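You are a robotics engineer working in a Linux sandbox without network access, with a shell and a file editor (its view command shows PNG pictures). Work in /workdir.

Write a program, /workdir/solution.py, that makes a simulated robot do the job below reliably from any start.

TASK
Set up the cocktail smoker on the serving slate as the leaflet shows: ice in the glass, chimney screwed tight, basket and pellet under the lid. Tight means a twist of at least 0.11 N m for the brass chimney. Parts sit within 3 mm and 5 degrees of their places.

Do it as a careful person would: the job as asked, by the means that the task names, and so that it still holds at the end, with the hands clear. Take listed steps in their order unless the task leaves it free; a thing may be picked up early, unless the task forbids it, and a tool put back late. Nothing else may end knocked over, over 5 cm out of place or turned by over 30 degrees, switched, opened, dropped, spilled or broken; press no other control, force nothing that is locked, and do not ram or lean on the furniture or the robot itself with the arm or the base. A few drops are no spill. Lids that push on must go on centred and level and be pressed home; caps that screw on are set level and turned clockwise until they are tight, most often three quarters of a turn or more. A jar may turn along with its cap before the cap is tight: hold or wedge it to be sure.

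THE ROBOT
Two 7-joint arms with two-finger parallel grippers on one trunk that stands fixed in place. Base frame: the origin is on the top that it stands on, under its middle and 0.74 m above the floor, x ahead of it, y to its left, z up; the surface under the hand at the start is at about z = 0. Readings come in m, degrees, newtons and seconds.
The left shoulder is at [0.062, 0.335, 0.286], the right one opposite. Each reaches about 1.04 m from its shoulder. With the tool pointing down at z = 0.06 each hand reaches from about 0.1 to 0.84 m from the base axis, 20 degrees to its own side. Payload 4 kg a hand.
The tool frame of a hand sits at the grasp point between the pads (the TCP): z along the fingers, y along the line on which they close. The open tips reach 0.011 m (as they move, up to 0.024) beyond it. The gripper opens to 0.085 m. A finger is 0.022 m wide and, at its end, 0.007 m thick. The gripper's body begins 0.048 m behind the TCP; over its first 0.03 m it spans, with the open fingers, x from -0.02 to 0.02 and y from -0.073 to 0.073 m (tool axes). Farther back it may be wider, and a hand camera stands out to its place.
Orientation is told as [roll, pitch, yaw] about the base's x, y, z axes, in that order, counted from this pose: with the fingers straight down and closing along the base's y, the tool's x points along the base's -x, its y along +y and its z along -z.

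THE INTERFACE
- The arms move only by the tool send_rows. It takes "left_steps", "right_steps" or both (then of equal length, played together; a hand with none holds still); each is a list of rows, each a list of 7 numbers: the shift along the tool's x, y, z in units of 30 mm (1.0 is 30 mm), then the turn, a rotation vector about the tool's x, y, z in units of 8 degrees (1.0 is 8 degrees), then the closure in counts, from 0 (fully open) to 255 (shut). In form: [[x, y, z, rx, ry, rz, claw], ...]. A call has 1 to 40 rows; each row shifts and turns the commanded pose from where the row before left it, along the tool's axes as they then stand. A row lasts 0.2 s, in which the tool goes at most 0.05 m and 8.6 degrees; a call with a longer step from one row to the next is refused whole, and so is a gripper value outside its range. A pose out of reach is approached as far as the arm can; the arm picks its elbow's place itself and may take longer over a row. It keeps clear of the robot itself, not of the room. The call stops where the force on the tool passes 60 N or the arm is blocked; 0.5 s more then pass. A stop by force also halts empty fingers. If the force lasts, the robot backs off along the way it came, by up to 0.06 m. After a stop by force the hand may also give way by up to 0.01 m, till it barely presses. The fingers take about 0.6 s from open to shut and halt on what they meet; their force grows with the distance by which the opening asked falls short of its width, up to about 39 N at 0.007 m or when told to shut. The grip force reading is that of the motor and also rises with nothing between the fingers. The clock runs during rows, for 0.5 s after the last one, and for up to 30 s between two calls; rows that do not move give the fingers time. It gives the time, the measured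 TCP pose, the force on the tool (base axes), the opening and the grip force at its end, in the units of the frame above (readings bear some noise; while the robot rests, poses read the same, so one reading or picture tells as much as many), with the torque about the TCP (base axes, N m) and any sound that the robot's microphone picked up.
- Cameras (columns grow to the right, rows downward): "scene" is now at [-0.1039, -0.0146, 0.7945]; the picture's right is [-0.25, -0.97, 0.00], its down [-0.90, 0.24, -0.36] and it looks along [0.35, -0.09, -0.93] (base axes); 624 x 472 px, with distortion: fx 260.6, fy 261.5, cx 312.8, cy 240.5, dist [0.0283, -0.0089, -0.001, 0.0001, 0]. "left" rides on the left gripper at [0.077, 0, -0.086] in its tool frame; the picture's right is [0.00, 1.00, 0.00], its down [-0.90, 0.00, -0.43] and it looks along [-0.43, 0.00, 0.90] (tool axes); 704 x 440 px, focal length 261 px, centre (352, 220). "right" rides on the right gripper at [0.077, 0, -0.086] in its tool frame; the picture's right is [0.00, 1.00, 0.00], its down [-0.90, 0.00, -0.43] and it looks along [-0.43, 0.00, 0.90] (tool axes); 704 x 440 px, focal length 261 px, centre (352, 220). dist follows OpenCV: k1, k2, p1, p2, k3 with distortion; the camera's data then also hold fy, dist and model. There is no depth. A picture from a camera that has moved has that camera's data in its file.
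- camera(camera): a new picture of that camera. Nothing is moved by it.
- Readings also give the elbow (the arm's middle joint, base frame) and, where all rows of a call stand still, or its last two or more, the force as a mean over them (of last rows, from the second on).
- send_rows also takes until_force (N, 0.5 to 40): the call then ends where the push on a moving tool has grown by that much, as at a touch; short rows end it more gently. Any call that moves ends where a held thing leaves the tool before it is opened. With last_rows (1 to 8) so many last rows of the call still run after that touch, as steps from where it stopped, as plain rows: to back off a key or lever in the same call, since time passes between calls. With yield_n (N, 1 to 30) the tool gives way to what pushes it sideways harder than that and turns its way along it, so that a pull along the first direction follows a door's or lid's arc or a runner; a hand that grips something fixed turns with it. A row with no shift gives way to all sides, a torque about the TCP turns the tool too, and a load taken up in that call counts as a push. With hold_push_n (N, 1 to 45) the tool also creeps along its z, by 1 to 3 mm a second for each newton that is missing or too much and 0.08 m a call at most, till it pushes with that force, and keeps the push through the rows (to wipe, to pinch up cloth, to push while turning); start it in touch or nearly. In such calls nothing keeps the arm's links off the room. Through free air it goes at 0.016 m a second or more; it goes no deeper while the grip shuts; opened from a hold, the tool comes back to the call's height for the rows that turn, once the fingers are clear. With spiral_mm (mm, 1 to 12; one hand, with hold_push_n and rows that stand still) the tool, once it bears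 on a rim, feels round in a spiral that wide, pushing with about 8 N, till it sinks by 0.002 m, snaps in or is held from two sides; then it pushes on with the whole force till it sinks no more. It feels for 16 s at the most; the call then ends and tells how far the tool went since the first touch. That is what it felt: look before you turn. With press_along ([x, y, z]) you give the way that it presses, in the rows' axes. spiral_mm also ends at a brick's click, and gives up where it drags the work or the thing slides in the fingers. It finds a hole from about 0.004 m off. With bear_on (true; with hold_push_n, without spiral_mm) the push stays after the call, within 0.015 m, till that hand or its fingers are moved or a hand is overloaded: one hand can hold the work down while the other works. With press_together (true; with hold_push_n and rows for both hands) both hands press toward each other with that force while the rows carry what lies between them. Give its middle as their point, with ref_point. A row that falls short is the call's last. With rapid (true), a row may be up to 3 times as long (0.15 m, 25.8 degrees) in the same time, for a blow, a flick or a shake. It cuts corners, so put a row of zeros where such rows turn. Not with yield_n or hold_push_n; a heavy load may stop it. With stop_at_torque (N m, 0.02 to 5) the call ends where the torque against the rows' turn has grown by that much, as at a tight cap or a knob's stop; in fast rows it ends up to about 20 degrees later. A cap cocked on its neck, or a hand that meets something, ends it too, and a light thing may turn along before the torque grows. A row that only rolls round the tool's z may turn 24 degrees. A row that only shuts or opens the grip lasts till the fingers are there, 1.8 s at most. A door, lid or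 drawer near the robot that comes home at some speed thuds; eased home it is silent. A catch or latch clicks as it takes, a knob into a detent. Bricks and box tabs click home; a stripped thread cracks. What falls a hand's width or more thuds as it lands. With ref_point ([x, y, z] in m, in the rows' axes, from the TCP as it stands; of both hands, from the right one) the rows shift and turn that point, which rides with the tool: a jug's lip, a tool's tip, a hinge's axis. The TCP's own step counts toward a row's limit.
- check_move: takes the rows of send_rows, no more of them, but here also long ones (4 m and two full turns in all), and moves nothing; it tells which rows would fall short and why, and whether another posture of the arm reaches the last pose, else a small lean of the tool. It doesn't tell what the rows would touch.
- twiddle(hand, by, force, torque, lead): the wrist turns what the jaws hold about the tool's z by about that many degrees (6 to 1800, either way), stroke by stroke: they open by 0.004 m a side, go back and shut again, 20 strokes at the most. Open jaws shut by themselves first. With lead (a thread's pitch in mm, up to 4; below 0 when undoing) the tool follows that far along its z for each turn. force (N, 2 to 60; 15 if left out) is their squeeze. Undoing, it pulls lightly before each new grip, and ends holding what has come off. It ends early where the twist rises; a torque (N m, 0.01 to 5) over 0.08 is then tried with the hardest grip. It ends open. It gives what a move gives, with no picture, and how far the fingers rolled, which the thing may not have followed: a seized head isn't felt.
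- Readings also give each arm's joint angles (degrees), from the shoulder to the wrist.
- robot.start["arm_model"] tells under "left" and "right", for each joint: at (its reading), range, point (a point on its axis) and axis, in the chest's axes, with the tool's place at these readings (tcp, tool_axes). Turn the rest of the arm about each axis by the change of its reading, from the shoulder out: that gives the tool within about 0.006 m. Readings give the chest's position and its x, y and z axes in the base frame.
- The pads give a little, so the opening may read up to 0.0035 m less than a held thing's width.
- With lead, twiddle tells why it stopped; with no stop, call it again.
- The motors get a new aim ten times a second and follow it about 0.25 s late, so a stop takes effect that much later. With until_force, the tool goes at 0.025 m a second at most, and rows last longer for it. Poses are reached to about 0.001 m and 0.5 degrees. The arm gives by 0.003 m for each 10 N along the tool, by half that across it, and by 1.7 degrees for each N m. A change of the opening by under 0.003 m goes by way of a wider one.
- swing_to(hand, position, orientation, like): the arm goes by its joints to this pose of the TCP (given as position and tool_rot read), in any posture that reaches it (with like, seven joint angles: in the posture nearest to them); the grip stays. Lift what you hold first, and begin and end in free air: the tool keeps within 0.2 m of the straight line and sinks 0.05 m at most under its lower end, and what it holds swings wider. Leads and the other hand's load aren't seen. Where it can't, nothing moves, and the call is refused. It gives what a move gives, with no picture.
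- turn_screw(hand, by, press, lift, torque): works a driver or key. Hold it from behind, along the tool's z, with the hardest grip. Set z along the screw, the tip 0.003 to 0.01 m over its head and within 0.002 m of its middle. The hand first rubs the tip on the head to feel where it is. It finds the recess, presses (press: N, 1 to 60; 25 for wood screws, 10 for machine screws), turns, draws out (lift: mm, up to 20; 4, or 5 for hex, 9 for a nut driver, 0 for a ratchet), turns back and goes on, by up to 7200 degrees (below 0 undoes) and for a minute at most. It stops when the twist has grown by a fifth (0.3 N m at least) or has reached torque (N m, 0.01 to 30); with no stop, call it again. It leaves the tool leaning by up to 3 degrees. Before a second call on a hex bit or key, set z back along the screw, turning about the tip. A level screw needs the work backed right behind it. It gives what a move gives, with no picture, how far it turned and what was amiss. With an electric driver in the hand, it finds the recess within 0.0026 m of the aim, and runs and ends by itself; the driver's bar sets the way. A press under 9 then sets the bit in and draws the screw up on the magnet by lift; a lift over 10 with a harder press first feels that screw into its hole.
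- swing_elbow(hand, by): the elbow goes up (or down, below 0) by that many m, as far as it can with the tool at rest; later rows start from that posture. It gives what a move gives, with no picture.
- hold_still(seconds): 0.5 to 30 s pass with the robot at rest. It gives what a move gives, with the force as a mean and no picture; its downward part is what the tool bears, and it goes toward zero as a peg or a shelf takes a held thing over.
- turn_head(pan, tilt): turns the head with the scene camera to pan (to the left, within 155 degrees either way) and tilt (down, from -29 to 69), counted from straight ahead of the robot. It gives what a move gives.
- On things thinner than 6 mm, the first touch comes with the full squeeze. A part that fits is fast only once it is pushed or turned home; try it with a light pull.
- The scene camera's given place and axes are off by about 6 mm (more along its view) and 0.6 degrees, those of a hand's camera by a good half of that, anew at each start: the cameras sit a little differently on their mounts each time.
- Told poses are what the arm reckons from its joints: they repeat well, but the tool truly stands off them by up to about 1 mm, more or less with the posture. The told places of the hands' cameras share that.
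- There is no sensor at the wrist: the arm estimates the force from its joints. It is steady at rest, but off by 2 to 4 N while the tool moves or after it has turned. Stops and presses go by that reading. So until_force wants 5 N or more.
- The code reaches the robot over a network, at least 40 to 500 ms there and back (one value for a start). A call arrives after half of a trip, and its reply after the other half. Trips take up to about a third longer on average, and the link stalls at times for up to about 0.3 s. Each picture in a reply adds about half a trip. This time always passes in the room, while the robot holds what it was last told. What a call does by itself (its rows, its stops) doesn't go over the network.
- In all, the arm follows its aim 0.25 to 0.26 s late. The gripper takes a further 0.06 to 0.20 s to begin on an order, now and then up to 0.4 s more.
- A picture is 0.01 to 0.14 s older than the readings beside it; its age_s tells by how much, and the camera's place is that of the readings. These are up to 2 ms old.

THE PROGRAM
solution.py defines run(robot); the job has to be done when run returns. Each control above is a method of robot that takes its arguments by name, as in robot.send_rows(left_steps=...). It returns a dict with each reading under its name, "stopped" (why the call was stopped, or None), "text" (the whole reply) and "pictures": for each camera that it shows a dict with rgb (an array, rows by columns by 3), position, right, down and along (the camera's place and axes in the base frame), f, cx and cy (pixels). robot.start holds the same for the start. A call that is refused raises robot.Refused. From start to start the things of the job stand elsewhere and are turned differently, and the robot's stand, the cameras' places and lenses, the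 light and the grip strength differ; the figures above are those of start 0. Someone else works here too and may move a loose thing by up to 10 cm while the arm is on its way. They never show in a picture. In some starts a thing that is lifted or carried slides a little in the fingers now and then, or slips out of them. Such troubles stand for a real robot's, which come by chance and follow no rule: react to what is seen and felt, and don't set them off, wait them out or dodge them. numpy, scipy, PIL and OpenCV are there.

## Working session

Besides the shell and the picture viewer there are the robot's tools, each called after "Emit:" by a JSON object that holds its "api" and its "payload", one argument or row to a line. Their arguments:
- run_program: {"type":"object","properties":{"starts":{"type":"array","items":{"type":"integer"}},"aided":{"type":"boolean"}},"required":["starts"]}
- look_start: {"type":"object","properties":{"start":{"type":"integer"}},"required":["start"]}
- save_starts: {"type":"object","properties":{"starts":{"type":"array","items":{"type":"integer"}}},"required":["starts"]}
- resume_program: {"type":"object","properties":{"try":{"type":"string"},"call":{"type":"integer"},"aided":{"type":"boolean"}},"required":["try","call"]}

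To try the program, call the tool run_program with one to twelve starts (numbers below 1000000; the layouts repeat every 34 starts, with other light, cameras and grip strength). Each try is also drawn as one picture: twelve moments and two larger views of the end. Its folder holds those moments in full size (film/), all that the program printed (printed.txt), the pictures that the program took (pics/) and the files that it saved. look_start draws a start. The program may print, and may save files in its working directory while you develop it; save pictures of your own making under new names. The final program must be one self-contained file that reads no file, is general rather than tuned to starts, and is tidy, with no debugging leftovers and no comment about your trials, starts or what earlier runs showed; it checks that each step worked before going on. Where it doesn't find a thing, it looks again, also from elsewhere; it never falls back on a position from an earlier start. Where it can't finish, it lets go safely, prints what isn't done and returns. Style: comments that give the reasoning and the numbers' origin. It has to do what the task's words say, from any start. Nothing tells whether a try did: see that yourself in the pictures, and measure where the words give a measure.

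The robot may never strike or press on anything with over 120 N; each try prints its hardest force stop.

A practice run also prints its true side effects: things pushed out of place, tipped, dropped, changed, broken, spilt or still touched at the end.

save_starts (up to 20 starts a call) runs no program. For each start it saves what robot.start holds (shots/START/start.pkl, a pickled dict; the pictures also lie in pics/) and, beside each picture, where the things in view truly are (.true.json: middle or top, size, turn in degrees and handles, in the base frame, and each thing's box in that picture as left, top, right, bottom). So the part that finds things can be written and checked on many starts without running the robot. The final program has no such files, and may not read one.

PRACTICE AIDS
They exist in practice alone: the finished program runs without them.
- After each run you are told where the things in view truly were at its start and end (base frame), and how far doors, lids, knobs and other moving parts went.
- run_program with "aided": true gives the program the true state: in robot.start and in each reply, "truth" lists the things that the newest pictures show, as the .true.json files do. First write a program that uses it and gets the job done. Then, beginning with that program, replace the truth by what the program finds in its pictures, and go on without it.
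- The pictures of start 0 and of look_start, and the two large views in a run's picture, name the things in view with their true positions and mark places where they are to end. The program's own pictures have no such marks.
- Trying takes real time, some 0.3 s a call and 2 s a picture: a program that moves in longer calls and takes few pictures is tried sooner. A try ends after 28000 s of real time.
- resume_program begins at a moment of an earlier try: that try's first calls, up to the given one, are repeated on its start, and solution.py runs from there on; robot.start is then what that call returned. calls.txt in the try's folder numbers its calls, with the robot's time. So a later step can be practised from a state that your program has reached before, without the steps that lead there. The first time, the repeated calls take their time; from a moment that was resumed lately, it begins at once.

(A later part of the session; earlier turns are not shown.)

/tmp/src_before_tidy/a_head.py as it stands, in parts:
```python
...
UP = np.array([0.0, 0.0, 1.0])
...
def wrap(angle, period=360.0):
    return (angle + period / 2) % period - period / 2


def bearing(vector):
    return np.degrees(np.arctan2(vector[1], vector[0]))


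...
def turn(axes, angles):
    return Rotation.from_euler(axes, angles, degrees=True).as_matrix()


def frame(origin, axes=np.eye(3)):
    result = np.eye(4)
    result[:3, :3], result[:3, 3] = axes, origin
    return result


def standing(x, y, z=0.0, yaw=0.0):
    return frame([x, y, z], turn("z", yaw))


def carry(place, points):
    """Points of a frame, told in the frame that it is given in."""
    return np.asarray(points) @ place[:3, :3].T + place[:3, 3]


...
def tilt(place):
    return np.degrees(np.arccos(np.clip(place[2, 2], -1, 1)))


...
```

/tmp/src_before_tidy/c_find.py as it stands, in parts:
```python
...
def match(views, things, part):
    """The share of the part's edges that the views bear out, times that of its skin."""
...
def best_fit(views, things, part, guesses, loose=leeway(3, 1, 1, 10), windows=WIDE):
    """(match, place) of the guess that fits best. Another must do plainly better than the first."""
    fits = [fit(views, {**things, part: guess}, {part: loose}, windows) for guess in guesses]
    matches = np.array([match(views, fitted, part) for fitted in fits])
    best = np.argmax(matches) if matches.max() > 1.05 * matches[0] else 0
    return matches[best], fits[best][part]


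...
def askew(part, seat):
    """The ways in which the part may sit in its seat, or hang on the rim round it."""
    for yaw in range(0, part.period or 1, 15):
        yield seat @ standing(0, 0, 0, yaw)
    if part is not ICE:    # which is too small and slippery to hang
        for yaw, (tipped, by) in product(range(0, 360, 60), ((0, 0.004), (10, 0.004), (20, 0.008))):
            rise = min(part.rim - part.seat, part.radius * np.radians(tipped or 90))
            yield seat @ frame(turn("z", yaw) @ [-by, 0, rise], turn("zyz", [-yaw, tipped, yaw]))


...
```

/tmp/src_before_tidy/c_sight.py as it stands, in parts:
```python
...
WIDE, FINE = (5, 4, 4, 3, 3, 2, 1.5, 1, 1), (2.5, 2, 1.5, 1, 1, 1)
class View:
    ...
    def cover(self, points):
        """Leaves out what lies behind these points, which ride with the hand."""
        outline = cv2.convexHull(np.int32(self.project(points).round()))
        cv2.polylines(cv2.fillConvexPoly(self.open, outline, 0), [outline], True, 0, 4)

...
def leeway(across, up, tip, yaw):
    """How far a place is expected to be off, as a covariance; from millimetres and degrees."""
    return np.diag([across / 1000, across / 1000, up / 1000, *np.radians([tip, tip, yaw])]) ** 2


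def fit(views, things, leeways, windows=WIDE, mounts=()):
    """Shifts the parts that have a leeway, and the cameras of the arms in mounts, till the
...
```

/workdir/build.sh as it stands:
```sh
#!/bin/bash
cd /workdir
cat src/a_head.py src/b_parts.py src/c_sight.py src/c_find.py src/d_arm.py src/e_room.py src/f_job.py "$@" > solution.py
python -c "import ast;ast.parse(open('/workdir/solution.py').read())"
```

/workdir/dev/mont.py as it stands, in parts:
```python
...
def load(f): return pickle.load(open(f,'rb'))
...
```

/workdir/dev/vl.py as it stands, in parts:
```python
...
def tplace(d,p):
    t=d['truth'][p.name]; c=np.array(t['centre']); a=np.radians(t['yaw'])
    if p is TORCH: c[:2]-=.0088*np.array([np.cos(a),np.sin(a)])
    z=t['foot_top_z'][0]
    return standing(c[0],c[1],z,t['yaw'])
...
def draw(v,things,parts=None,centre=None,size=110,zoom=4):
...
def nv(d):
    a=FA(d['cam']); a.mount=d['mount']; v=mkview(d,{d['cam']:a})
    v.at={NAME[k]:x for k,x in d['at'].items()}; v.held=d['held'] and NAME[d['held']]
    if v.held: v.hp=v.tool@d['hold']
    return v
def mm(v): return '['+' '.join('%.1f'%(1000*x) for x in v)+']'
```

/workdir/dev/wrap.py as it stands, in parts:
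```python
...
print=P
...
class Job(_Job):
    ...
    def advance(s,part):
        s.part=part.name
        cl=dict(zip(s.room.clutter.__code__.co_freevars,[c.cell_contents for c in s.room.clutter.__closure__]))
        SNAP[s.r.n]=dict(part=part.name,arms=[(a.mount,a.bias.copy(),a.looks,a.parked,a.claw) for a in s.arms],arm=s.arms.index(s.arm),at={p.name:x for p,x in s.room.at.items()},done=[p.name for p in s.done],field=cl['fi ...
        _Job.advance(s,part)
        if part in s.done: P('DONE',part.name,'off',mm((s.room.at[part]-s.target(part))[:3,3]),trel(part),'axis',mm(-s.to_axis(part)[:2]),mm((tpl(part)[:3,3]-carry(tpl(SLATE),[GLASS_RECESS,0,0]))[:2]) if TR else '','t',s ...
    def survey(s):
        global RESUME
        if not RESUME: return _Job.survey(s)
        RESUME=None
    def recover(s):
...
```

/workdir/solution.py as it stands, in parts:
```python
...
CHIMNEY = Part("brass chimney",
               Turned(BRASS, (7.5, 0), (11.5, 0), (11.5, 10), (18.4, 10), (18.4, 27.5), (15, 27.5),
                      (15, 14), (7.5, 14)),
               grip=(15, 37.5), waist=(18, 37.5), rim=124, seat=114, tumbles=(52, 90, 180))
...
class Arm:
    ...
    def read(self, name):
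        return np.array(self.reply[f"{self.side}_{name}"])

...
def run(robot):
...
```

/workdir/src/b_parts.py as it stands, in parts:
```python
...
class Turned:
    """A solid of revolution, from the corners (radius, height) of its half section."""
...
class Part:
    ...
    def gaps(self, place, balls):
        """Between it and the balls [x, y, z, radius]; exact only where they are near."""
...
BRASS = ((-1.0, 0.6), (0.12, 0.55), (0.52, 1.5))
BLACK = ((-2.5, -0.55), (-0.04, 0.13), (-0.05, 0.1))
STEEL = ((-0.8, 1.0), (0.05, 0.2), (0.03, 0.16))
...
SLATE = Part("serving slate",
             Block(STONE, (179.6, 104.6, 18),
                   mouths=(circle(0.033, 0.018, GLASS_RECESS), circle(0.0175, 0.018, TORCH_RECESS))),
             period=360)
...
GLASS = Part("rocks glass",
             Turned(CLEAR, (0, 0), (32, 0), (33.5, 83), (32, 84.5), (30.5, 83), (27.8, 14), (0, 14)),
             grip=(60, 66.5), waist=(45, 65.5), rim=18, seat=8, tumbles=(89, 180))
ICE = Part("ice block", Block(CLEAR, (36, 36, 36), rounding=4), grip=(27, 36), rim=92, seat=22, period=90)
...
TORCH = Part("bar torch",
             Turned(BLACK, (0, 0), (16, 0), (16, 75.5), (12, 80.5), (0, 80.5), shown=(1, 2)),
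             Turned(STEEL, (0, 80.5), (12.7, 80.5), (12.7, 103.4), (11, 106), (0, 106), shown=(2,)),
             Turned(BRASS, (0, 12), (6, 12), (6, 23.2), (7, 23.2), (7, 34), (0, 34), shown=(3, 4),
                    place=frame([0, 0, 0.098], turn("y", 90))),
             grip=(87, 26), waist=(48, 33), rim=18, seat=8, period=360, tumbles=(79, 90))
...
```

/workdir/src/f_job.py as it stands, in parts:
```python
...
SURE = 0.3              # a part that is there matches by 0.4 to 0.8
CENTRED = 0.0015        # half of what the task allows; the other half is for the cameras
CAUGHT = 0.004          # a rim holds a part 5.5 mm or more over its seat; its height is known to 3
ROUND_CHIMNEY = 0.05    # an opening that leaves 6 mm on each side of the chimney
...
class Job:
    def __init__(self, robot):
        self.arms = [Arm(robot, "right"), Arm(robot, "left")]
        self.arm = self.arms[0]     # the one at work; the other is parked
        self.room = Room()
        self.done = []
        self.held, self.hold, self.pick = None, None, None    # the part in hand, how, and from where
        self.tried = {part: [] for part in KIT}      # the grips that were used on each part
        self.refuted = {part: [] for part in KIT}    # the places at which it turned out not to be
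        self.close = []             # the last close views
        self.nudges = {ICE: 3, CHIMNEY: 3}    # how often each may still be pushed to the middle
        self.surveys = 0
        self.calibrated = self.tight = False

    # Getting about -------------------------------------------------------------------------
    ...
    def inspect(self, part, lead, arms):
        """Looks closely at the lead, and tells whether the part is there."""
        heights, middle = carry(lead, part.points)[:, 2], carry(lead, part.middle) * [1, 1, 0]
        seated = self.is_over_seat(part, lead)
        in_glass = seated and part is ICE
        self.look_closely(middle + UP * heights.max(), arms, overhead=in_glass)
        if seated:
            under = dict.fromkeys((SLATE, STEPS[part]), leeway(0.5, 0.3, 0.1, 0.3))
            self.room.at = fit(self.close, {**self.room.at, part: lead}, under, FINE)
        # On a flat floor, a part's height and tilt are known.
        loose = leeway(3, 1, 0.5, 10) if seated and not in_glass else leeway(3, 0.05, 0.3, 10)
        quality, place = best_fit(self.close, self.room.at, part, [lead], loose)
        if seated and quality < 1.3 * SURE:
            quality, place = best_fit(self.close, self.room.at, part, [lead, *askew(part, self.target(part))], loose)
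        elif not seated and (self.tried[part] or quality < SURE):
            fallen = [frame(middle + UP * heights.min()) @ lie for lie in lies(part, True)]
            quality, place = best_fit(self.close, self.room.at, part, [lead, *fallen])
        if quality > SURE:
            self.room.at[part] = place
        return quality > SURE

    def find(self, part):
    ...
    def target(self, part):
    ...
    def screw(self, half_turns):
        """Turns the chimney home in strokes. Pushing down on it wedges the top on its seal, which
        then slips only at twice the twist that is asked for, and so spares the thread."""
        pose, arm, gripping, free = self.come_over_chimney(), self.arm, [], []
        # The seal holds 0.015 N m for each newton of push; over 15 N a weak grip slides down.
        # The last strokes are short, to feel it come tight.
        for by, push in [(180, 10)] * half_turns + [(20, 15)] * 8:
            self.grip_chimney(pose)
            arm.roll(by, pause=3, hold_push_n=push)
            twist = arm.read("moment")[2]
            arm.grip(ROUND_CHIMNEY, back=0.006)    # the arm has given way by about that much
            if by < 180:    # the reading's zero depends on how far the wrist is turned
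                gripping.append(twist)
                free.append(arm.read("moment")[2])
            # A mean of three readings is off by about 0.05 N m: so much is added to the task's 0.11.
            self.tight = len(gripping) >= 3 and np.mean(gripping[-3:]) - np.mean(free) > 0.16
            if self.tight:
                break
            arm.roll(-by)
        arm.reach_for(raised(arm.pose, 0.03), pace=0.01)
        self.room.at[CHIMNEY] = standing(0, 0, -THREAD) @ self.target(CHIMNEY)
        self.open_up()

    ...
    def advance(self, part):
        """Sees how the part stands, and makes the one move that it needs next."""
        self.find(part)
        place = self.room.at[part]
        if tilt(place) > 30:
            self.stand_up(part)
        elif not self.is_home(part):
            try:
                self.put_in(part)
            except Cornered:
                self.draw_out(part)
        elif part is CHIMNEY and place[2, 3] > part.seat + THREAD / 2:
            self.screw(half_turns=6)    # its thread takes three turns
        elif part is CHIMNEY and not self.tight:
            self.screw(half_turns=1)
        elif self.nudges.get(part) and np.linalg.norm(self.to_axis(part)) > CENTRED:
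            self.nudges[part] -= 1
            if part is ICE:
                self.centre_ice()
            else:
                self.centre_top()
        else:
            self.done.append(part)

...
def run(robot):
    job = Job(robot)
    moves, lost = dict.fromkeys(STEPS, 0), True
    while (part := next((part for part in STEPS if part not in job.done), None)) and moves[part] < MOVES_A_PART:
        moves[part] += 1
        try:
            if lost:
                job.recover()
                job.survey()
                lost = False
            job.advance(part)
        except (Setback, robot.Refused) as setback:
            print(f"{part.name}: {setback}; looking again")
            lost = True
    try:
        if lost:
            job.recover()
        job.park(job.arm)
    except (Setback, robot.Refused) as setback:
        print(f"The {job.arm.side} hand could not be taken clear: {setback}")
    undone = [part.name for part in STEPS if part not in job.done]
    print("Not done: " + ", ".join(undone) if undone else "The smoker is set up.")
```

```bash
cd /workdir; export OMP_NUM_THREADS=1; cat > dev/ty.py <<'EOF'
from vl import *
import pickle
S=[]
for f in sorted(glob.glob('/workdir/runs/03[6-8]*/log.pkl')+glob.glob('/workdir/runs/043*/log.pkl')):
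    L=pickle.load(open(f,'rb'))
    ds=[d for d in L if d['part']=='bar torch' and 'look_closely' in d['tag']]
    if len(ds)>=4: S.append((f,ds[:2],ds[-2:]))
pickle.dump(S,open('/tmp/torchviews.pkl','wb')); print(len(S))
EOF
cd dev; python ty.py; cat > ty2.py <<'EOF'
from vl import *
import pickle
S=pickle.load(open('/tmp/torchviews.pkl','rb'))
ims=[]
for f,a,b in S:
    vs=[nv(d) for d in b]; at=vs[-1].at
    t=tplace(b[-1],TORCH); lead=at[TORCH]
    at=fit(vs,at,{SLATE:leeway(.5,.3,.1,.3)},FINE)
    q,pl=best_fit(vs,at,TORCH,[lead],leeway(3,1,.5,10))
    e=wrap(bearing(pl[:,0])-bearing(t[:,0]))
    print(f[14:-8],'q%.2f'%q,mm((pl-t)[:3,3]),'tilt %.1f'%tilt(pl),'yerr %.1f'%e,'true %.0f'%wrap(bearing(t[:,0])-bearing(tplace(b[-1],SLATE)[:,0])-90), 'est %.1f'%wrap(bearing(pl[:,0])-bearing(at[SLATE][:,0])-90))
    if abs(e)>1.6: ims.append(np.hstack([draw(v,{**at,TORCH:pl},[TORCH],carry(pl,[.008,0,.09]),110,4) for v in vs]))
ims=(ims+ims)[:4]
cv2.imwrite('/tmp/m.png',np.vstack([np.hstack(ims[:2]),np.hstack(ims[2:4])]))
EOF
python ty2.py
```

```text
33
036_start3418 q0.60 [0.3 -2.7 -0.6] tilt 1.0 yerr 1.1 true -2 est -0.5
036_start3421 q0.44 [-1.9 -0.6 1.0] tilt 0.6 yerr -2.1 true -1 est -2.6
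036_start3422 q0.50 [0.1 -1.3 -0.9] tilt 0.4 yerr 0.4 true 0 est 0.4
036_start3423 q0.45 [0.5 -1.3 1.3] tilt 0.7 yerr -1.1 true 0 est -1.3
036_start3424 q0.47 [-0.1 0.2 1.9] tilt 0.2 yerr -1.7 true 1 est -0.7
036_start3445 q0.51 [-1.9 -0.5 -0.1] tilt 0.4 yerr -1.3 true 0 est -1.7
036_start3453 q0.47 [-1.1 0.9 -0.6] tilt 0.3 yerr 0.7 true 0 est 0.5
036_start3454 q0.50 [-0.5 -1.7 -0.0] tilt 0.1 yerr -0.9 true 0 est -0.9
037_start3425 q0.49 [-0.6 0.0 -0.0] tilt 0.2 yerr 0.1 true 0 est 0.5
037_start3426 q0.49 [0.1 -0.6 0.4] tilt 0.2 yerr 0.6 true 1 est 1.3
037_start3427 q0.45 [-0.9 -2.8 0.1] tilt 1.0 yerr 2.1 true 0 est 2.0
037_start3428 q0.54 [-0.7 1.1 0.0] tilt 0.4 yerr -1.0 true -1 est -1.9
037_start3429 q0.46 [-1.2 -0.9 1.0] tilt 0.7 yerr -1.3 true -1 est -2.8
037_start3430 q0.47 [-0.6 0.9 0.4] tilt 0.6 yerr 0.7 true 0 est 0.9
037_start3432 q0.40 [0.3 -0.5 1.2] tilt 0.7 yerr -1.8 true -1 est -3.3
037_start3433 q0.50 [1.1 -0.2 -0.3] tilt 0.4 yerr -0.1 true 1 est 1.0
038_start3400 q0.44 [1.4 -0.0 0.8] tilt 0.7 yerr -1.8 true 2 est -0.1
038_start3402 q0.54 [0.4 0.6 0.2] tilt 0.3 yerr -1.6 true 0 est -2.0
038_start3403 q0.40 [0.2 -0.9 0.6] tilt 0.6 yerr -3.4 true 1 est -2.8
038_start3405 q0.45 [-0.5 -0.8 -0.9] tilt 0.4 yerr -0.7 true -1 est -1.3
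038_start3410 q0.49 [-0.6 -0.5 -0.4] tilt 0.3 yerr 1.0 true -1 est 0.2
038_start3413 q0.47 [-0.3 0.1 1.4] tilt 0.2 yerr -1.8 true 0 est -1.5
038_start3431 q0.44 [0.9 -0.0 -1.1] tilt 0.8 yerr -0.6 true 0 est -0.5
043_start6801 q0.41 [-0.0 -0.3 0.9] tilt 0.7 yerr -1.3 true -1 est -2.3
043_start6804 q0.48 [-0.0 0.8 1.0] tilt 0.2 yerr -1.3 true 0 est -1.2
043_start6806 q0.49 [1.5 -0.2 -0.1] tilt 0.8 yerr -1.2 true 0 est -1.4
043_start6807 q0.38 [-0.8 2.4 -0.1] tilt 0.7 yerr 0.0 true 0 est 0.1
043_start6808 q0.50 [-0.2 -1.1 0.3] tilt 0.6 yerr -1.6 true 0 est -1.7
043_start6809 q0.49 [-1.0 -0.9 -0.0] tilt 0.2 yerr 0.3 true 0 est 0.1
043_start6812 q0.48 [0.1 1.3 0.3] tilt 0.3 yerr 0.2 true 0 est 0.4
043_start6814 q0.47 [0.4 1.1 -0.2] tilt 0.4 yerr 0.2 true 2 est 1.7
043_start6815 q0.44 [0.2 -0.9 0.8] tilt 0.4 yerr -0.8 true -1 est -2.1
043_start6816 q0.44 [-0.9 -0.6 0.7] tilt 0.2 yerr -1.5 true 2 est 0.5
```

View /tmp/m.png

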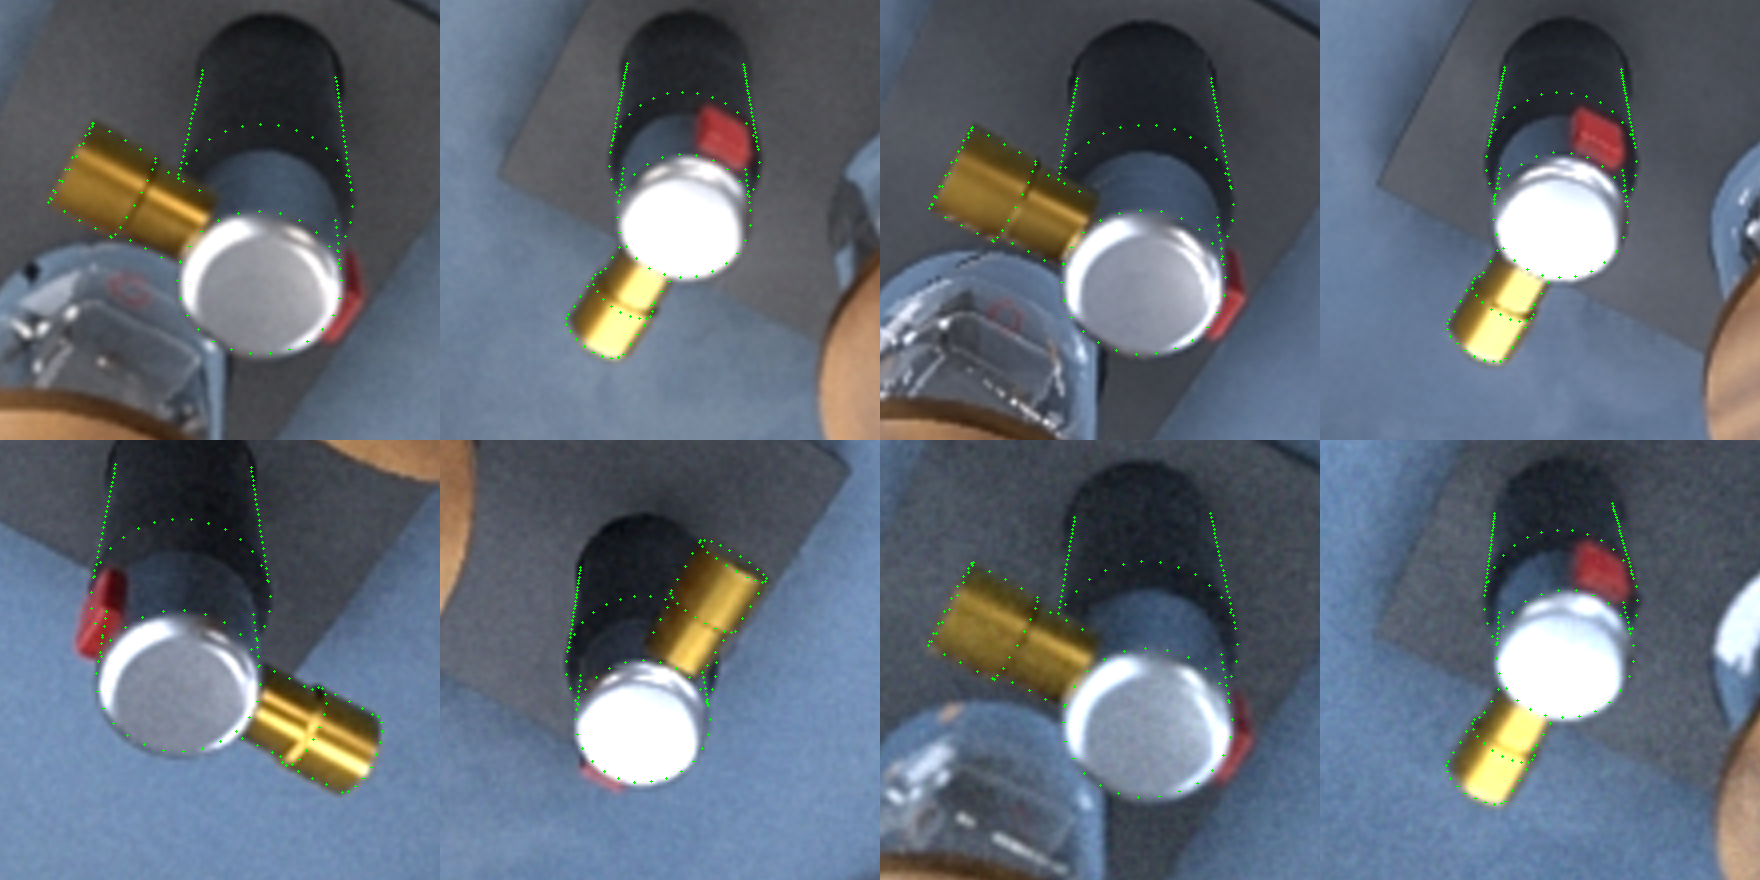

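```bash
cd /workdir/dev; export OMP_NUM_THREADS=1; cat > ty3.py <<'EOF'
from vl import *
import pickle
S=pickle.load(open('/tmp/torchviews.pkl','rb'))
def model(nz,hr,hz,br=16):
    return (Turned(BLACK, (0, 0), (br, 0), (br, 75.5), (12, 80.5), (0, 80.5), shown=(1, 2)),
             Turned(STEEL, (0, 80.5), (hr, 80.5), (hr, hz), (11, hz+2.6), (0, hz+2.6), shown=(2,)),
             Turned(BRASS, (0, 12), (6, 12), (6, 23.2), (7, 23.2), (7, 34), (0, 34), shown=(3, 4),
                    place=frame([0, 0, nz/1000], turn("y", 90))))
P=[(98,12.7,103.4),(97,12.7,103.4),(96,12.7,103.4),(98,12.7,104.4),(98,12.7,105.4),(98,12.3,105.4),(98,12.3,104.4),(98,12.3,106.2),(98,12.5,105,16.3),(99,12.5,105.5)]
M=[model(*p) for p in P]
R=[[] for p in P]
for f,a,b in S:
    va=[nv(d) for d in a]; vs=[nv(d) for d in b]; at=vs[-1].at
    t=tplace(b[-1],TORCH); ta=tplace(a[-1],TORCH)
    for i,m in enumerate(M):
        TORCH.solids=m
        q,pl=best_fit(vs,at,TORCH,[at[TORCH]],leeway(3,1,.5,10))
        qa,pa=best_fit(va,va[-1].at,TORCH,[ta],leeway(3,.05,.3,10))
        R[i].append([q,wrap(bearing(pl[:,0])-bearing(t[:,0])),1000*(pl-t)[2,3],1000*np.hypot(*(carry(pl,TORCH.middle)-carry(t,TORCH.middle))[:2]),qa,wrap(bearing(pa[:,0])-bearing(ta[:,0])),1000*np.hypot(*(pa-ta)[:2,3])])
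for p,r in zip(P,R):
    r=np.array(r); print(p,'mean',r.mean(0),'rms',np.sqrt((r**2).mean(0))[[1,2,5]],'max',np.abs(r).max(0)[[1,5]])
EOF
python ty3.py
```

```text
(98, 12.7, 103.4) mean [ 0.47 -0.64  0.27  1.05  0.55 -0.15  0.82] rms [1.31 0.76 1.07] max [3.39 2.34]
(97, 12.7, 103.4) mean [ 0.48 -0.51  0.78  1.04  0.56 -0.05  0.83] rms [0.92 1.03 0.69] max [2.1 1.8]
(96, 12.7, 103.4) mean [ 0.49 -0.31  1.31  1.02  0.56  0.06  0.84] rms [0.66 1.45 0.7 ] max [1.51 1.98]
(98, 12.7, 104.4) mean [ 0.48 -0.53 -0.06  1.05  0.56 -0.12  0.82] rms [0.99 0.65 0.97] max [2.15 1.89]
(98, 12.7, 105.4) mean [ 0.49 -0.34 -0.41  1.04  0.56 -0.1   0.82] rms [0.68 0.73 0.85] max [1.28 1.81]
(98, 12.3, 105.4) mean [ 0.51 -0.48 -0.19  1.06  0.57 -0.1   0.82] rms [0.76 0.67 0.94] max [1.39 1.92]
(98, 12.3, 104.4) mean [ 0.5  -0.65  0.24  1.05  0.56 -0.14  0.83] rms [1.06 0.74 1.08] max [1.94 1.93]
(98, 12.3, 106.2) mean [ 0.52 -0.34 -0.54  1.05  0.57 -0.05  0.82] rms [0.58 0.82 0.81] max [1.34 1.82]
(98, 12.5, 105, 16.3) mean [ 0.5  -0.59 -0.15  1.05  0.56 -0.16  0.84] rms [0.96 0.64 0.97] max [1.95 1.97]
(99, 12.5, 105.5) mean [ 0.49 -0.6  -0.76  1.06  0.55 -0.25  0.82] rms [1.03 1.01 1.53] max [2.09 3.19]
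```

```bash
cd /workdir/dev; export OMP_NUM_THREADS=1; cat > ty4.py <<'EOF'
from vl import *
import pickle
S=pickle.load(open('/tmp/torchviews.pkl','rb'))
def model(nz,hr,hz,br=16):
    return (Turned(BLACK, (0, 0), (br, 0), (br, 75.5), (12, 80.5), (0, 80.5), shown=(1, 2)),
             Turned(STEEL, (0, 80.5), (hr, 80.5), (hr, hz), (hr-2, 108), (0, 108), shown=(2,)),
             Turned(BRASS, (0, 12), (6, 12), (6, 23.2), (7, 23.2), (7, 34), (0, 34), shown=(3, 4),
                    place=frame([0, 0, nz/1000], turn("y", 90))))
P=[None,(97.5,12.3,105.7),(97,12.3,105.7),(97.5,12,106.2),(97,12,106.2),(97.5,11.7,106.6),(97,12.7,105)]
M=[TORCH.solids]+[model(*p) for p in P[1:]]
R=[[] for p in P]; H=[[] for p in P]; F=[[] for p in P]
for f,a,b in S:
    va=[nv(d) for d in a]; vs=[nv(d) for d in b]; at=vs[-1].at
    t=tplace(b[-1],TORCH); ta=tplace(a[-1],TORCH)
    L=pickle.load(open(f,'rb'))
    ws=[nv(d) for d in L if d['held']=='bar torch' and 'watch' in d['tag']]
    for i,m in enumerate(M):
        TORCH.solids=m
        q,pl=best_fit(vs,at,TORCH,[at[TORCH]],leeway(3,1,.5,10))
        qa,pa=best_fit(va,va[-1].at,TORCH,[ta],leeway(3,.05,.3,10))
        R[i].append([q,wrap(bearing(pl[:,0])-bearing(t[:,0])),1000*(pl-t)[2,3],1000*np.hypot(*(carry(pl,TORCH.middle)-carry(t,TORCH.middle))[:2]),qa,wrap(bearing(pa[:,0])-bearing(ta[:,0])),1000*np.hypot(*(pa-ta)[:2,3])])
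        for v in ws:
            tw=tplace(v.d,TORCH); g=v.hp.copy(); g[2,3]=tw[2,3]
            q,pl=best_fit([v],{},TORCH,[frame(-s*UP)@g for s in (0,.003,.006,.009)],leeway(0.05, 2, 0.3, 5), FINE)
            H[i].append([q,wrap(bearing(pl[:,0])-bearing(tw[:,0])),1000*(pl-tw)[2,3]])
for p,r,h in zip(P,R,H):
    r=np.array(r); h=np.array(h); print(p,'mean',r.mean(0),'rms',np.sqrt((r**2).mean(0))[[1,2,5]],'max',np.abs(r).max(0)[[1,5]],'held',h.mean(0),h.std(0),np.abs(h).max(0))
EOF
python ty4.py
```

```text
None mean [ 0.47 -0.64  0.27  1.05  0.55 -0.15  0.82] rms [1.31 0.76 1.07] max [3.39 2.34] held [ 0.52 -0.02  0.5 ] [0.05 1.25 1.02] [0.64 7.38 2.58]
(97.5, 12.3, 105.7) mean [ 0.52 -0.33 -0.12  1.05  0.58 -0.04  0.82] rms [0.58 0.64 0.71] max [1.26 1.82] held [0.53 0.03 0.53] [0.05 1.27 0.74] [0.65 7.23 1.97]
(97, 12.3, 105.7) mean [ 0.52 -0.23  0.09  1.05  0.58  0.04  0.83] rms [0.53 0.65 0.6 ] max [1.47 1.83] held [0.53 0.02 0.79] [0.06 1.29 0.73] [0.68 7.2  2.38]
(97.5, 12, 106.2) mean [ 0.52 -0.29 -0.23  1.05  0.57 -0.01  0.83] rms [0.62 0.67 0.79] max [1.58 1.93] held [ 0.53 -0.04  0.74] [0.05 1.23 0.76] [0.64 7.27 2.05]
(97, 12, 106.2) mean [ 0.52 -0.19 -0.03  1.05  0.58  0.04  0.83] rms [0.64 0.66 0.68] max [1.65 1.96] held [ 0.53 -0.04  0.97] [0.06 1.25 0.78] [0.67 7.23 2.56]
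(97.5, 11.7, 106.6) mean [ 0.51 -0.21 -0.2   1.04  0.56  0.01  0.83] rms [0.71 0.69 0.85] max [1.75 2.14] held [ 0.52 -0.11  0.71] [0.05 1.19 1.04] [0.63 6.96 3.26]
(97, 12.7, 105) mean [ 0.5  -0.2   0.21  1.03  0.57  0.01  0.83] rms [0.52 0.63 0.6 ] max [0.96 1.79] held [ 0.53 -0.03  0.68] [0.06 1.24 0.89] [0.66 7.31 2.56]
```

```bash
cd /workdir/dev; export OMP_NUM_THREADS=1; cat > ty5.py <<'EOF'
from vl import *
import pickle,subprocess
def model(nz,hr,hz,br=16):
    return (Turned(BLACK, (0, 0), (br, 0), (br, 75.5), (12, 80.5), (0, 80.5), shown=(1, 2)),
             Turned(STEEL, (0, 80.5), (hr, 80.5), (hr, hz), (hr-2, 108), (0, 108), shown=(2,)),
             Turned(BRASS, (0, 12), (6, 12), (6, 23.2), (7, 23.2), (7, 34), (0, 34), shown=(3, 4),
                    place=frame([0, 0, nz/1000], turn("y", 90))))
M=[TORCH.solids,model(97.5,12.3,105.7)]
fs=subprocess.run("grep -l 'bar torch.*ttilt [789][0-9]' /workdir/runs/*/out.txt",shell=True,capture_output=True,text=True).stdout.split()
for f in fs:
    try: L=pickle.load(open(f[:-7]+'log.pkl','rb'))
    except Exception as e: continue
    for i,d in enumerate(L):
        if 'take' in d['tag'] and 'bar torch' in d['at'] and d['part']=='bar torch' and tilt(d['at']['bar torch'])>30:
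            vs=[nv(x) for x in L[i-2:i]]; v=nv(d); o=[]
            for m in M:
                TORCH.solids=m
                q,pl=best_fit(vs,v.at,TORCH,[v.at[TORCH]]); o.append('q%.2f %s t%.0f'%(q,mm((pl-v.at[TORCH])[:3,3]),tilt(pl)))
            print(f[14:-8],o)
EOF
python ty5.py; cd ..; python - <<'EOF'
def sub(path, a, b):
    s = open(path).read()
    assert s.count(a) == 1, (path, a, s.count(a))
    open(path, 'w').write(s.replace(a, b))
p='src/b_parts.py'
sub(p,"(0, 80.5), (12.7, 80.5), (12.7, 103.4), (11, 106), (0, 106), shown=(2,)","(0, 80.5), (12.3, 80.5), (12.3, 105.7), (10.3, 108), (0, 108), shown=(2,)")
sub(p,"[0, 0, 0.098]","[0, 0, 0.0975]")
EOF
./build.sh; awk 'length>120' solution.py; python -c "import solution"
```

```text
035_start3420 ['q0.50 [0.1 -0.0 0.6] t90', 'q0.50 [0.0 0.6 -0.8] t88']
```

```bash
cd /workdir; python - <<'EOF'
import glob,re,numpy as np,collections
D=collections.defaultdict(list)
for f in sorted(glob.glob('runs/03[0-9]*/out.txt')+glob.glob('runs/04[0-3]*/out.txt')):
    for l in open(f):
        m=re.match(r'  seen (.*) [lr] v\d+ (\d+) q(\S+) \[\S+ \S+ (\S+)\].*err\[(\S+) (\S+) (\S+)\]',l)
        if m:
            ok=np.hypot(float(m.group(5)),float(m.group(6)))<6
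            D[m.group(1),'seen','seated' if float(m.group(4))>6 else 'loose',ok].append(float(m.group(3)))
        m=re.match(r'  (take|put_in) (.*) v\d+ q(\S+)',l)
        if m: D[m.group(2),m.group(1),'',True].append(float(m.group(3)))
for k in sorted(D):
    v=sorted(D[k]); print(k[:3],bool(k[3]),len(v),v[:5] if k[3] else v[-3:],np.median(v).round(2))
EOF
```

```text
('bar torch', 'seen', 'loose') True 50 [0.41, 0.44, 0.45, 0.45, 0.46] 0.54
('bar torch', 'seen', 'seated') False 12 [0.41, 0.43, 0.44] 0.4
('bar torch', 'seen', 'seated') True 50 [0.34, 0.34, 0.34, 0.35, 0.35] 0.46
('bar torch', 'take', '') True 50 [0.28, 0.31, 0.37, 0.38, 0.4] 0.53
('brass chimney', 'put_in', '') True 41 [0.43, 0.44, 0.46, 0.47, 0.48] 0.5
('brass chimney', 'seen', 'loose') True 49 [0.38, 0.38, 0.39, 0.4, 0.4] 0.49
('brass chimney', 'seen', 'seated') True 144 [0.29, 0.38, 0.41, 0.44, 0.45] 0.57
('brass chimney', 'take', '') True 50 [0.35, 0.36, 0.36, 0.38, 0.38] 0.46
('ice block', 'seen', 'loose') False 2 [0.17, 0.18] 0.18
('ice block', 'seen', 'loose') True 44 [0.32, 0.34, 0.36, 0.38, 0.39] 0.51
('ice block', 'seen', 'seated') False 1 [0.32] 0.32
('ice block', 'seen', 'seated') True 69 [0.36, 0.36, 0.4, 0.41, 0.41] 0.5
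('ice block', 'take', '') True 43 [0.3, 0.3, 0.32, 0.33, 0.34] 0.46
('mesh basket', 'put_in', '') True 41 [0.43, 0.44, 0.49, 0.5, 0.53] 0.61
('mesh basket', 'seen', 'loose') True 45 [0.36, 0.46, 0.51, 0.52, 0.55] 0.62
('mesh basket', 'seen', 'seated') True 44 [0.38, 0.42, 0.44, 0.45, 0.47] 0.55
('mesh basket', 'take', '') True 44 [0.32, 0.42, 0.43, 0.49, 0.49] 0.58
('rim seal', 'put_in', '') True 42 [0.6, 0.61, 0.63, 0.63, 0.64] 0.74
('rim seal', 'seen', 'loose') True 52 [0.34, 0.35, 0.35, 0.35, 0.36] 0.71
('rim seal', 'seen', 'seated') True 44 [0.5, 0.51, 0.7, 0.72, 0.72] 0.78
('rim seal', 'take', '') True 46 [0.32, 0.33, 0.61, 0.63, 0.63] 0.68
('rocks glass', 'put_in', '') True 84 [0.44, 0.45, 0.47, 0.48, 0.48] 0.6
('rocks glass', 'seen', 'loose') False 1 [0.1] 0.1
('rocks glass', 'seen', 'loose') True 48 [0.38, 0.45, 0.5, 0.5, 0.5] 0.57
('rocks glass', 'seen', 'seated') False 1 [0.14] 0.14
('rocks glass', 'seen', 'seated') True 48 [0.45, 0.46, 0.51, 0.54, 0.6] 0.68
('rocks glass', 'take', '') True 45 [0.47, 0.5, 0.52, 0.52, 0.53] 0.59
('serving slate', 'put_in', '') True 86 [0.48, 0.51, 0.51, 0.52, 0.52] 0.64
('smoke top', 'put_in', '') True 83 [0.62, 0.63, 0.63, 0.63, 0.63] 0.71
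('smoke top', 'seen', 'loose') False 1 [0.07] 0.07
('smoke top', 'seen', 'loose') True 43 [0.42, 0.5, 0.54, 0.56, 0.56] 0.6
('smoke top', 'seen', 'seated') False 9 [0.14, 0.14, 0.15] 0.08
('smoke top', 'seen', 'seated') True 48 [0.29, 0.57, 0.58, 0.58, 0.59] 0.65
('smoke top', 'take', '') True 46 [0.46, 0.5, 0.5, 0.53, 0.53] 0.6
('snuffer lid', 'seen', 'loose') True 47 [0.43, 0.44, 0.46, 0.46, 0.46] 0.53
('snuffer lid', 'seen', 'seated') True 45 [0.43, 0.43, 0.44, 0.44, 0.48] 0.53
('snuffer lid', 'take', '') True 45 [0.44, 0.44, 0.44, 0.45, 0.45] 0.51
('wood pellet', 'seen', 'loose') True 49 [0.53, 0.54, 0.55, 0.58, 0.58] 0.65
('wood pellet', 'seen', 'seated') True 45 [0.52, 0.53, 0.54, 0.54, 0.57] 0.63
('wood pellet', 'take', '') True 50 [0.46, 0.5, 0.5, 0.52, 0.53] 0.62
```

```bash
cd /workdir; grep -n "seen ice block.*q0\.\(3[0-6]\|[012]\)" runs/03[0-9]*/out.txt runs/04[0-3]*/out.txt | cut -c1-170
```

```text
runs/032_start3415/out.txt:19:  seen ice block r v38 1 q0.18 [310.6 283.2 -0.0] tilt 0.0 err[2.6 345.2 -22.0] y-4.8 ttilt 0
runs/032_start3415/out.txt:20:  seen ice block r v38 7 q0.17 [310.4 283.0 -0.7] tilt 0.1 err[2.4 345.0 -22.7] y-5.7 ttilt 0
runs/037_start3429/out.txt:9:  seen ice block r v23 1 q0.36 [273.0 206.4 0.0] tilt 0.0 err[1.0 -1.6 0.0] y2.6 ttilt 0
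runs/038_start3410/out.txt:10:  seen ice block l v23 1 q0.34 [270.3 -53.7 4.1] tilt 0.2 err[0.3 0.3 0.1] y-0.9 ttilt 0
runs/038_start3431/out.txt:14:  seen ice block r v29 1 q0.32 [361.8 -155.9 22.0] tilt 0.0 err[0.8 6.1 0.0] y0.4 ttilt 0
runs/043_start6806/out.txt:10:  seen ice block r v23 1 q0.32 [207.6 -169.2 0.1] tilt 0.0 err[-2.4 -1.2 0.1] y-0.1 ttilt 0
runs/043_start6808/out.txt:15:  seen ice block r v31 1 q0.36 [305.4 -81.3 22.0] tilt 0.0 err[-0.6 0.7 0.0] y0.4 ttilt 0
runs/043_start6808/out.txt:16:  seen ice block r v31 7 q0.36 [305.4 -81.3 22.0] tilt 0.0 err[-0.6 0.7 0.0] y0.4 ttilt 0
```

```bash
cd /workdir; sed -n 9,18p runs/038_start3431/out.txt | cut -c1-170; cd dev; export OMP_NUM_THREADS=1; cat > iy.py <<'EOF'
from vl import *
import pickle
ims=[]
for r,i in (('038_start3431',29),('043_start6806',23),('043_start6808',31),('038_start3410',23)):
    L=pickle.load(open(f'/workdir/runs/{r}/log.pkl','rb'))
    vs=[nv(d) for d in L[i:i+2]]; at=nv(L[i+2]).at
    t=tplace(L[i+1],ICE)
    q,pl=best_fit(vs,at,ICE,[vs[-1].at[ICE]],leeway(3,.05,.3,10))
    q2,pl2=best_fit(vs,at,ICE,[t],leeway(3,.05,.3,10))
    print(r,'%.2f'%q,mm((pl-t)[:3,3]),'from truth %.2f'%q2,mm((pl2-t)[:3,3]))
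    ims.append(np.hstack([draw(v,{**at,ICE:pl},[ICE],carry(pl,ICE.middle),110,4) for v in vs]))
cv2.imwrite('/tmp/m.png',np.vstack([np.hstack(ims[:2]),np.hstack(ims[2:4])]))
EOF
python iy.py
```

```text
  seen ice block r v23 1 q0.50 [231.6 22.8 0.0] tilt 0.1 err[0.6 -0.2 0.0] y-1.7 ttilt 0
  plan right [243.  -5.] [176.  -5.] cost 0.3
  take ice block v25 q0.34 moved [0.0 -0.0 -0.0] err[0.6 -0.2 0.0] y-1.8 ttilt 0
  put_in rocks glass v28 q0.60 moved [-0.0 -0.0 -0.3] err[0.4 -1.1 0.7] ttilt 0
  down [-0.5 -0.5 0.1] F [-1.3 -0.1 -0.4] true rel[0.0 -1.0] z40.0
  seen ice block r v29 1 q0.32 [361.8 -155.9 22.0] tilt 0.0 err[0.8 6.1 0.0] y0.4 ttilt 0
  seen ice block r v29 7 q0.53 [360.9 -162.7 22.0] tilt 0.0 err[-0.1 -0.7 0.0] y-0.2 ttilt 0
  seen ice block r v31 1 q0.48 [360.3 -160.7 22.0] tilt 0.0 err[0.3 -0.7 0.0] y-0.2 ttilt 0
DONE ice block off [-1.5 -1.6 0.0] true rel[-1.0 -1.0] z0.0 axis [-0.1 -0.9] [-0.0 -1.1] t 330.2 #150
  seen rim seal r v33 1 q0.72 [102.7 -73.8 0.1] tilt 0.1 err[0.7 -0.8 0.1] ttilt 0
038_start3431 0.32 [0.8 6.1 0.0] from truth 0.53 [-0.1 -0.8 0.0]
043_start6806 0.32 [-2.4 -1.2 0.1] from truth 0.32 [-2.4 -1.1 0.0]
043_start6808 0.36 [-0.6 0.7 0.0] from truth 0.36 [-0.6 0.7 0.0]
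038_start3410 0.34 [0.3 0.3 0.1] from truth 0.32 [0.3 0.3 0.0]
```

View /tmp/m.png

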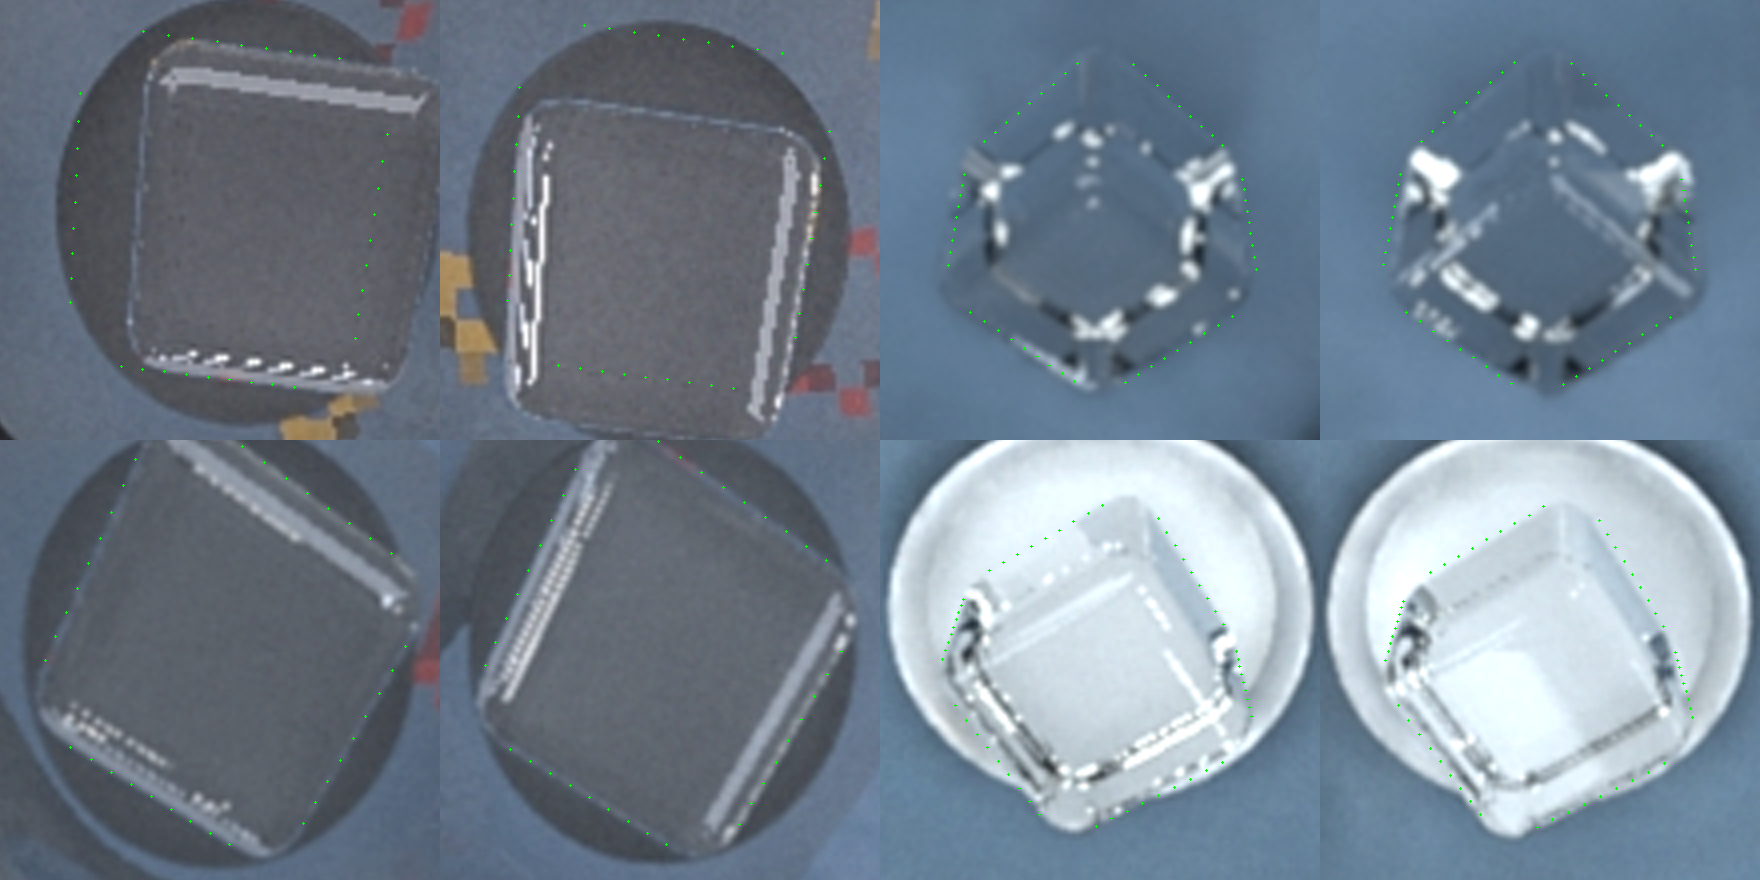

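```bash
cd /workdir/dev; export OMP_NUM_THREADS=1; cat > iy2.py <<'EOF'
from vl import *
import pickle
rng=np.random.default_rng(0)
def gs(seat): return [seat@standing(0,0,0,y) for y in range(0,90,15)]+[seat@frame(.005*turn('z',y)[:,0]) for y in range(0,360,45)]
lo=leeway(3,.05,.3,10)
A=[];E=[];B=[];SH=[]
for f in sorted(glob.glob('/workdir/runs/03[6-8]*/log.pkl')+glob.glob('/workdir/runs/043*/log.pkl')):
    L=pickle.load(open(f,'rb'))
    ds=[d for d in L if d['part']=='ice block' and 'look_closely' in d['tag']]
    for k in range(0,len(ds)-1,2):
        vs=[nv(d) for d in ds[k:k+2]]; at=vs[-1].at
        if ICE not in at: continue
        t=tplace(ds[k+1],ICE)
        seat=standing(*carry(at[GLASS],[0,0,GLASS.height])[:2],.022,bearing(at[SLATE][:,0])+90)
        if at[ICE][2,3]>.015:
            q,pl=best_fit(vs,at,ICE,[at[ICE]],lo); q2,pl2=best_fit(vs,at,ICE,[at[ICE],*gs(seat)],lo)
            A.append((q,1000*np.hypot(*(pl-t)[:2,3]),q2,1000*np.hypot(*(pl2-t)[:2,3]),1000*np.hypot(*(seat-t)[:2,3])))
            g=t@frame(.006*turn('z',90*rng.integers(4))[:,0]); q3,pl3=best_fit(vs,at,ICE,[g],lo); q4,pl4=best_fit(vs,at,ICE,[g,*gs(g)],lo)
            SH.append((q3,1000*np.hypot(*(pl3-t)[:2,3]),1000*np.hypot(*(pl4-t)[:2,3])))
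        else:
            for _ in range(4):
                g=frame(.06*turn('z',rng.uniform(0,360))[:,0])@at[ICE]; g[2,3]=0
                if min(p.gaps(pp,np.array([[*g[:2,3],.01,.025]]))[0] for p,pp in at.items() if p is not ICE)>0:
                    B.append(best_fit(vs,at,ICE,gs(g)[:6])[0])
            w=[d for d in L if d['held']=='ice block' and 'watch' in d['tag']][:1]
            if w:
                v=nv(w[0]); v.cover(carry(v.hp,ICE.points)); E.append((best_fit([v,v],v.at,ICE,gs(seat)[:6],lo)[0],best_fit([v,v],v.at,ICE,gs(seat),lo)[0]))
A=np.array(A);E=np.array(E);SH=np.array(SH)
print('seated',len(A),'old err max',np.sort(A[:,1])[-4:],'new',np.sort(A[:,3])[-4:],'q new min',np.sort(A[:,2])[:4],'true offs',np.sort(A[:,4])[-6:])
print('shifted 6 mm: stuck q',np.sort(SH[SH[:,1]>3,0])[-8:],(SH[:,1]>3).sum(),'new err',np.sort(SH[:,2])[-4:])
print('empty',np.sort(E[:,0])[-5:],np.sort(E[:,1])[-5:],np.median(E,0)); print('bare',len(B),np.sort(B)[-6:])
EOF
time python iy2.py
```

```text
seated 53 old err max [2.21 2.39 2.52 6.16] new [2.07 2.21 2.39 2.52] q new min [0.36 0.4  0.41 0.41] true offs [2.96 3.07 3.08 3.46 3.57 4.48]
shifted 6 mm: stuck q [0.38 0.39 0.39 0.39 0.4  0.41 0.42 0.44] 47 new err [2.03 2.05 2.2  2.38]
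empty [0.24 0.26 0.26 0.27 0.29] [0.26 0.27 0.27 0.28 0.29] [0.2  0.23]
bare 86 [0.18 0.18 0.18 0.2  0.2  0.35]
real	1m10.453s
user	1m8.019s
sys	0m0.581s
```

```bash
cd /workdir; python - <<'EOF'
def sub(path, a, b):
    s = open(path).read()
    assert s.count(a) == 1, (path, a, s.count(a))
    open(path, 'w').write(s.replace(a, b))
sub('src/c_find.py', """        yield seat @ standing(0, 0, 0, yaw)
    if part is not ICE:    # which is too small and slippery to hang
""", """        yield seat @ standing(0, 0, 0, yaw)
        if part is ICE:    # which has 4 to 5 mm of play in the glass
            yield from (seat @ standing(*0.004 * turn("z", way)[:, 0], yaw) for way in range(yaw, yaw + 360, 45))
    if part is not ICE:    # which is too small and slippery to hang
""")
p='src/f_job.py'
sub(p, """        if seated and quality < 1.3 * SURE:
""", """        # Ice that has slid along two of its sides still matches by those, so it is always doubted.
        if in_glass or seated and quality < 1.3 * SURE:
""")
sub(p, """        if quality > SURE:
            self.room.at[part] = place
        return quality > SURE
""", """        found = quality > (FAINT if part is ICE and not seated else SURE)
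        if found:
            self.room.at[part] = place
        return found
""")
sub(p, """CENTRED = 0.0015 """, """FAINT = 0.25            # ice on the table shows less than that; the table's own grain gives up to 0.2
CENTRED = 0.0015 """)
sub(p, """CAUGHT = 0.004 """, """TIGHT = 0.16            # N m: the task's 0.11, and 0.05 that a mean of three readings may be off by
CAUGHT = 0.004 """)
sub(p, """        self.surveys = 0
        self.calibrated = self.tight = False
""", """        self.twist = 0.0            # what the chimney has borne without turning, in N m
        self.surveys, self.calibrated = 0, False
""")
sub(p, """            # A mean of three readings is off by about 0.05 N m: so much is added to the task's 0.11.
            self.tight = len(gripping) >= 3 and np.mean(gripping[-3:]) - np.mean(free) > 0.16
            if self.tight:
""", """            self.twist = np.mean(gripping[-3:]) - np.mean(free) if len(gripping) >= 3 else 0.0
            if self.twist >= TIGHT:
""")
sub(p, "elif part is CHIMNEY and not self.tight:", "elif part is CHIMNEY and self.twist < TIGHT:")
sub(p, """    print("Not done: " + ", ".join(undone) if undone else "The smoker is set up.")
""", """    if undone:
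        print("Not done: " + ", ".join(undone))
    else:
        print(f"The smoker is set up; its chimney took a twist of {job.twist:.2f} N m.")
""")
s=open('dev/wrap.py').read().replace('s.tight','s.twist'); open('dev/wrap.py','w').write(s)
EOF
./build.sh; awk 'length>120' solution.py; grep -n "\.tight" solution.py; cd dev; export OMP_NUM_THREADS=1; sed -i 's/^def gs(seat).*/def gs(seat): return list(askew(ICE,seat))/; s/for _ in range(4)/for _ in range(0)/; s/; print(.bare.*//' iy2.py; time python iy2.py
```

```text
seated 53 old err max [2.21 2.39 2.52 6.16] new [2.07 2.21 2.39 2.52] q new min [0.36 0.4  0.41 0.41] true offs [2.96 3.07 3.08 3.46 3.57 4.48]
shifted 6 mm: stuck q [0.38 0.38 0.38 0.39 0.39 0.4  0.41 0.41] 49 new err [2.37 2.51 4.15 4.83]
empty [0.24 0.25 0.26 0.27 0.29] [0.27 0.29 0.29 0.3  0.31] [0.22 0.24]
real	3m14.549s
user	3m4.842s
sys	0m0.648s
```

```bash
cd /workdir; sed -i 's/standing(\*0.004 \* turn("z", way)/standing(*0.0045 * turn("z", way)/' src/c_find.py; cat > /tmp/t2.py <<'EOF'

def _run(robot):
    job = Job(robot); job.recover(); job.survey()
    for _ in range(4):
        if GLASS not in job.done:
            try: job.advance(GLASS)
            except Setback as e: print(e); job.recover(); job.survey()
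    keep = dict(job.room.at)
    print("EMPTY", job.inspect(ICE, job.target(ICE), job.arms), OUT[-1][:36])
    job.room.at = keep
    for _ in range(6):
        if ICE not in job.done:
            try: job.advance(ICE)
            except Setback as e: print(e); job.recover(); job.survey()
EOF
./build.sh dev/wrap.py /tmp/t2.py; awk 'length>120' src/*.py
```

```text
(no output)
```

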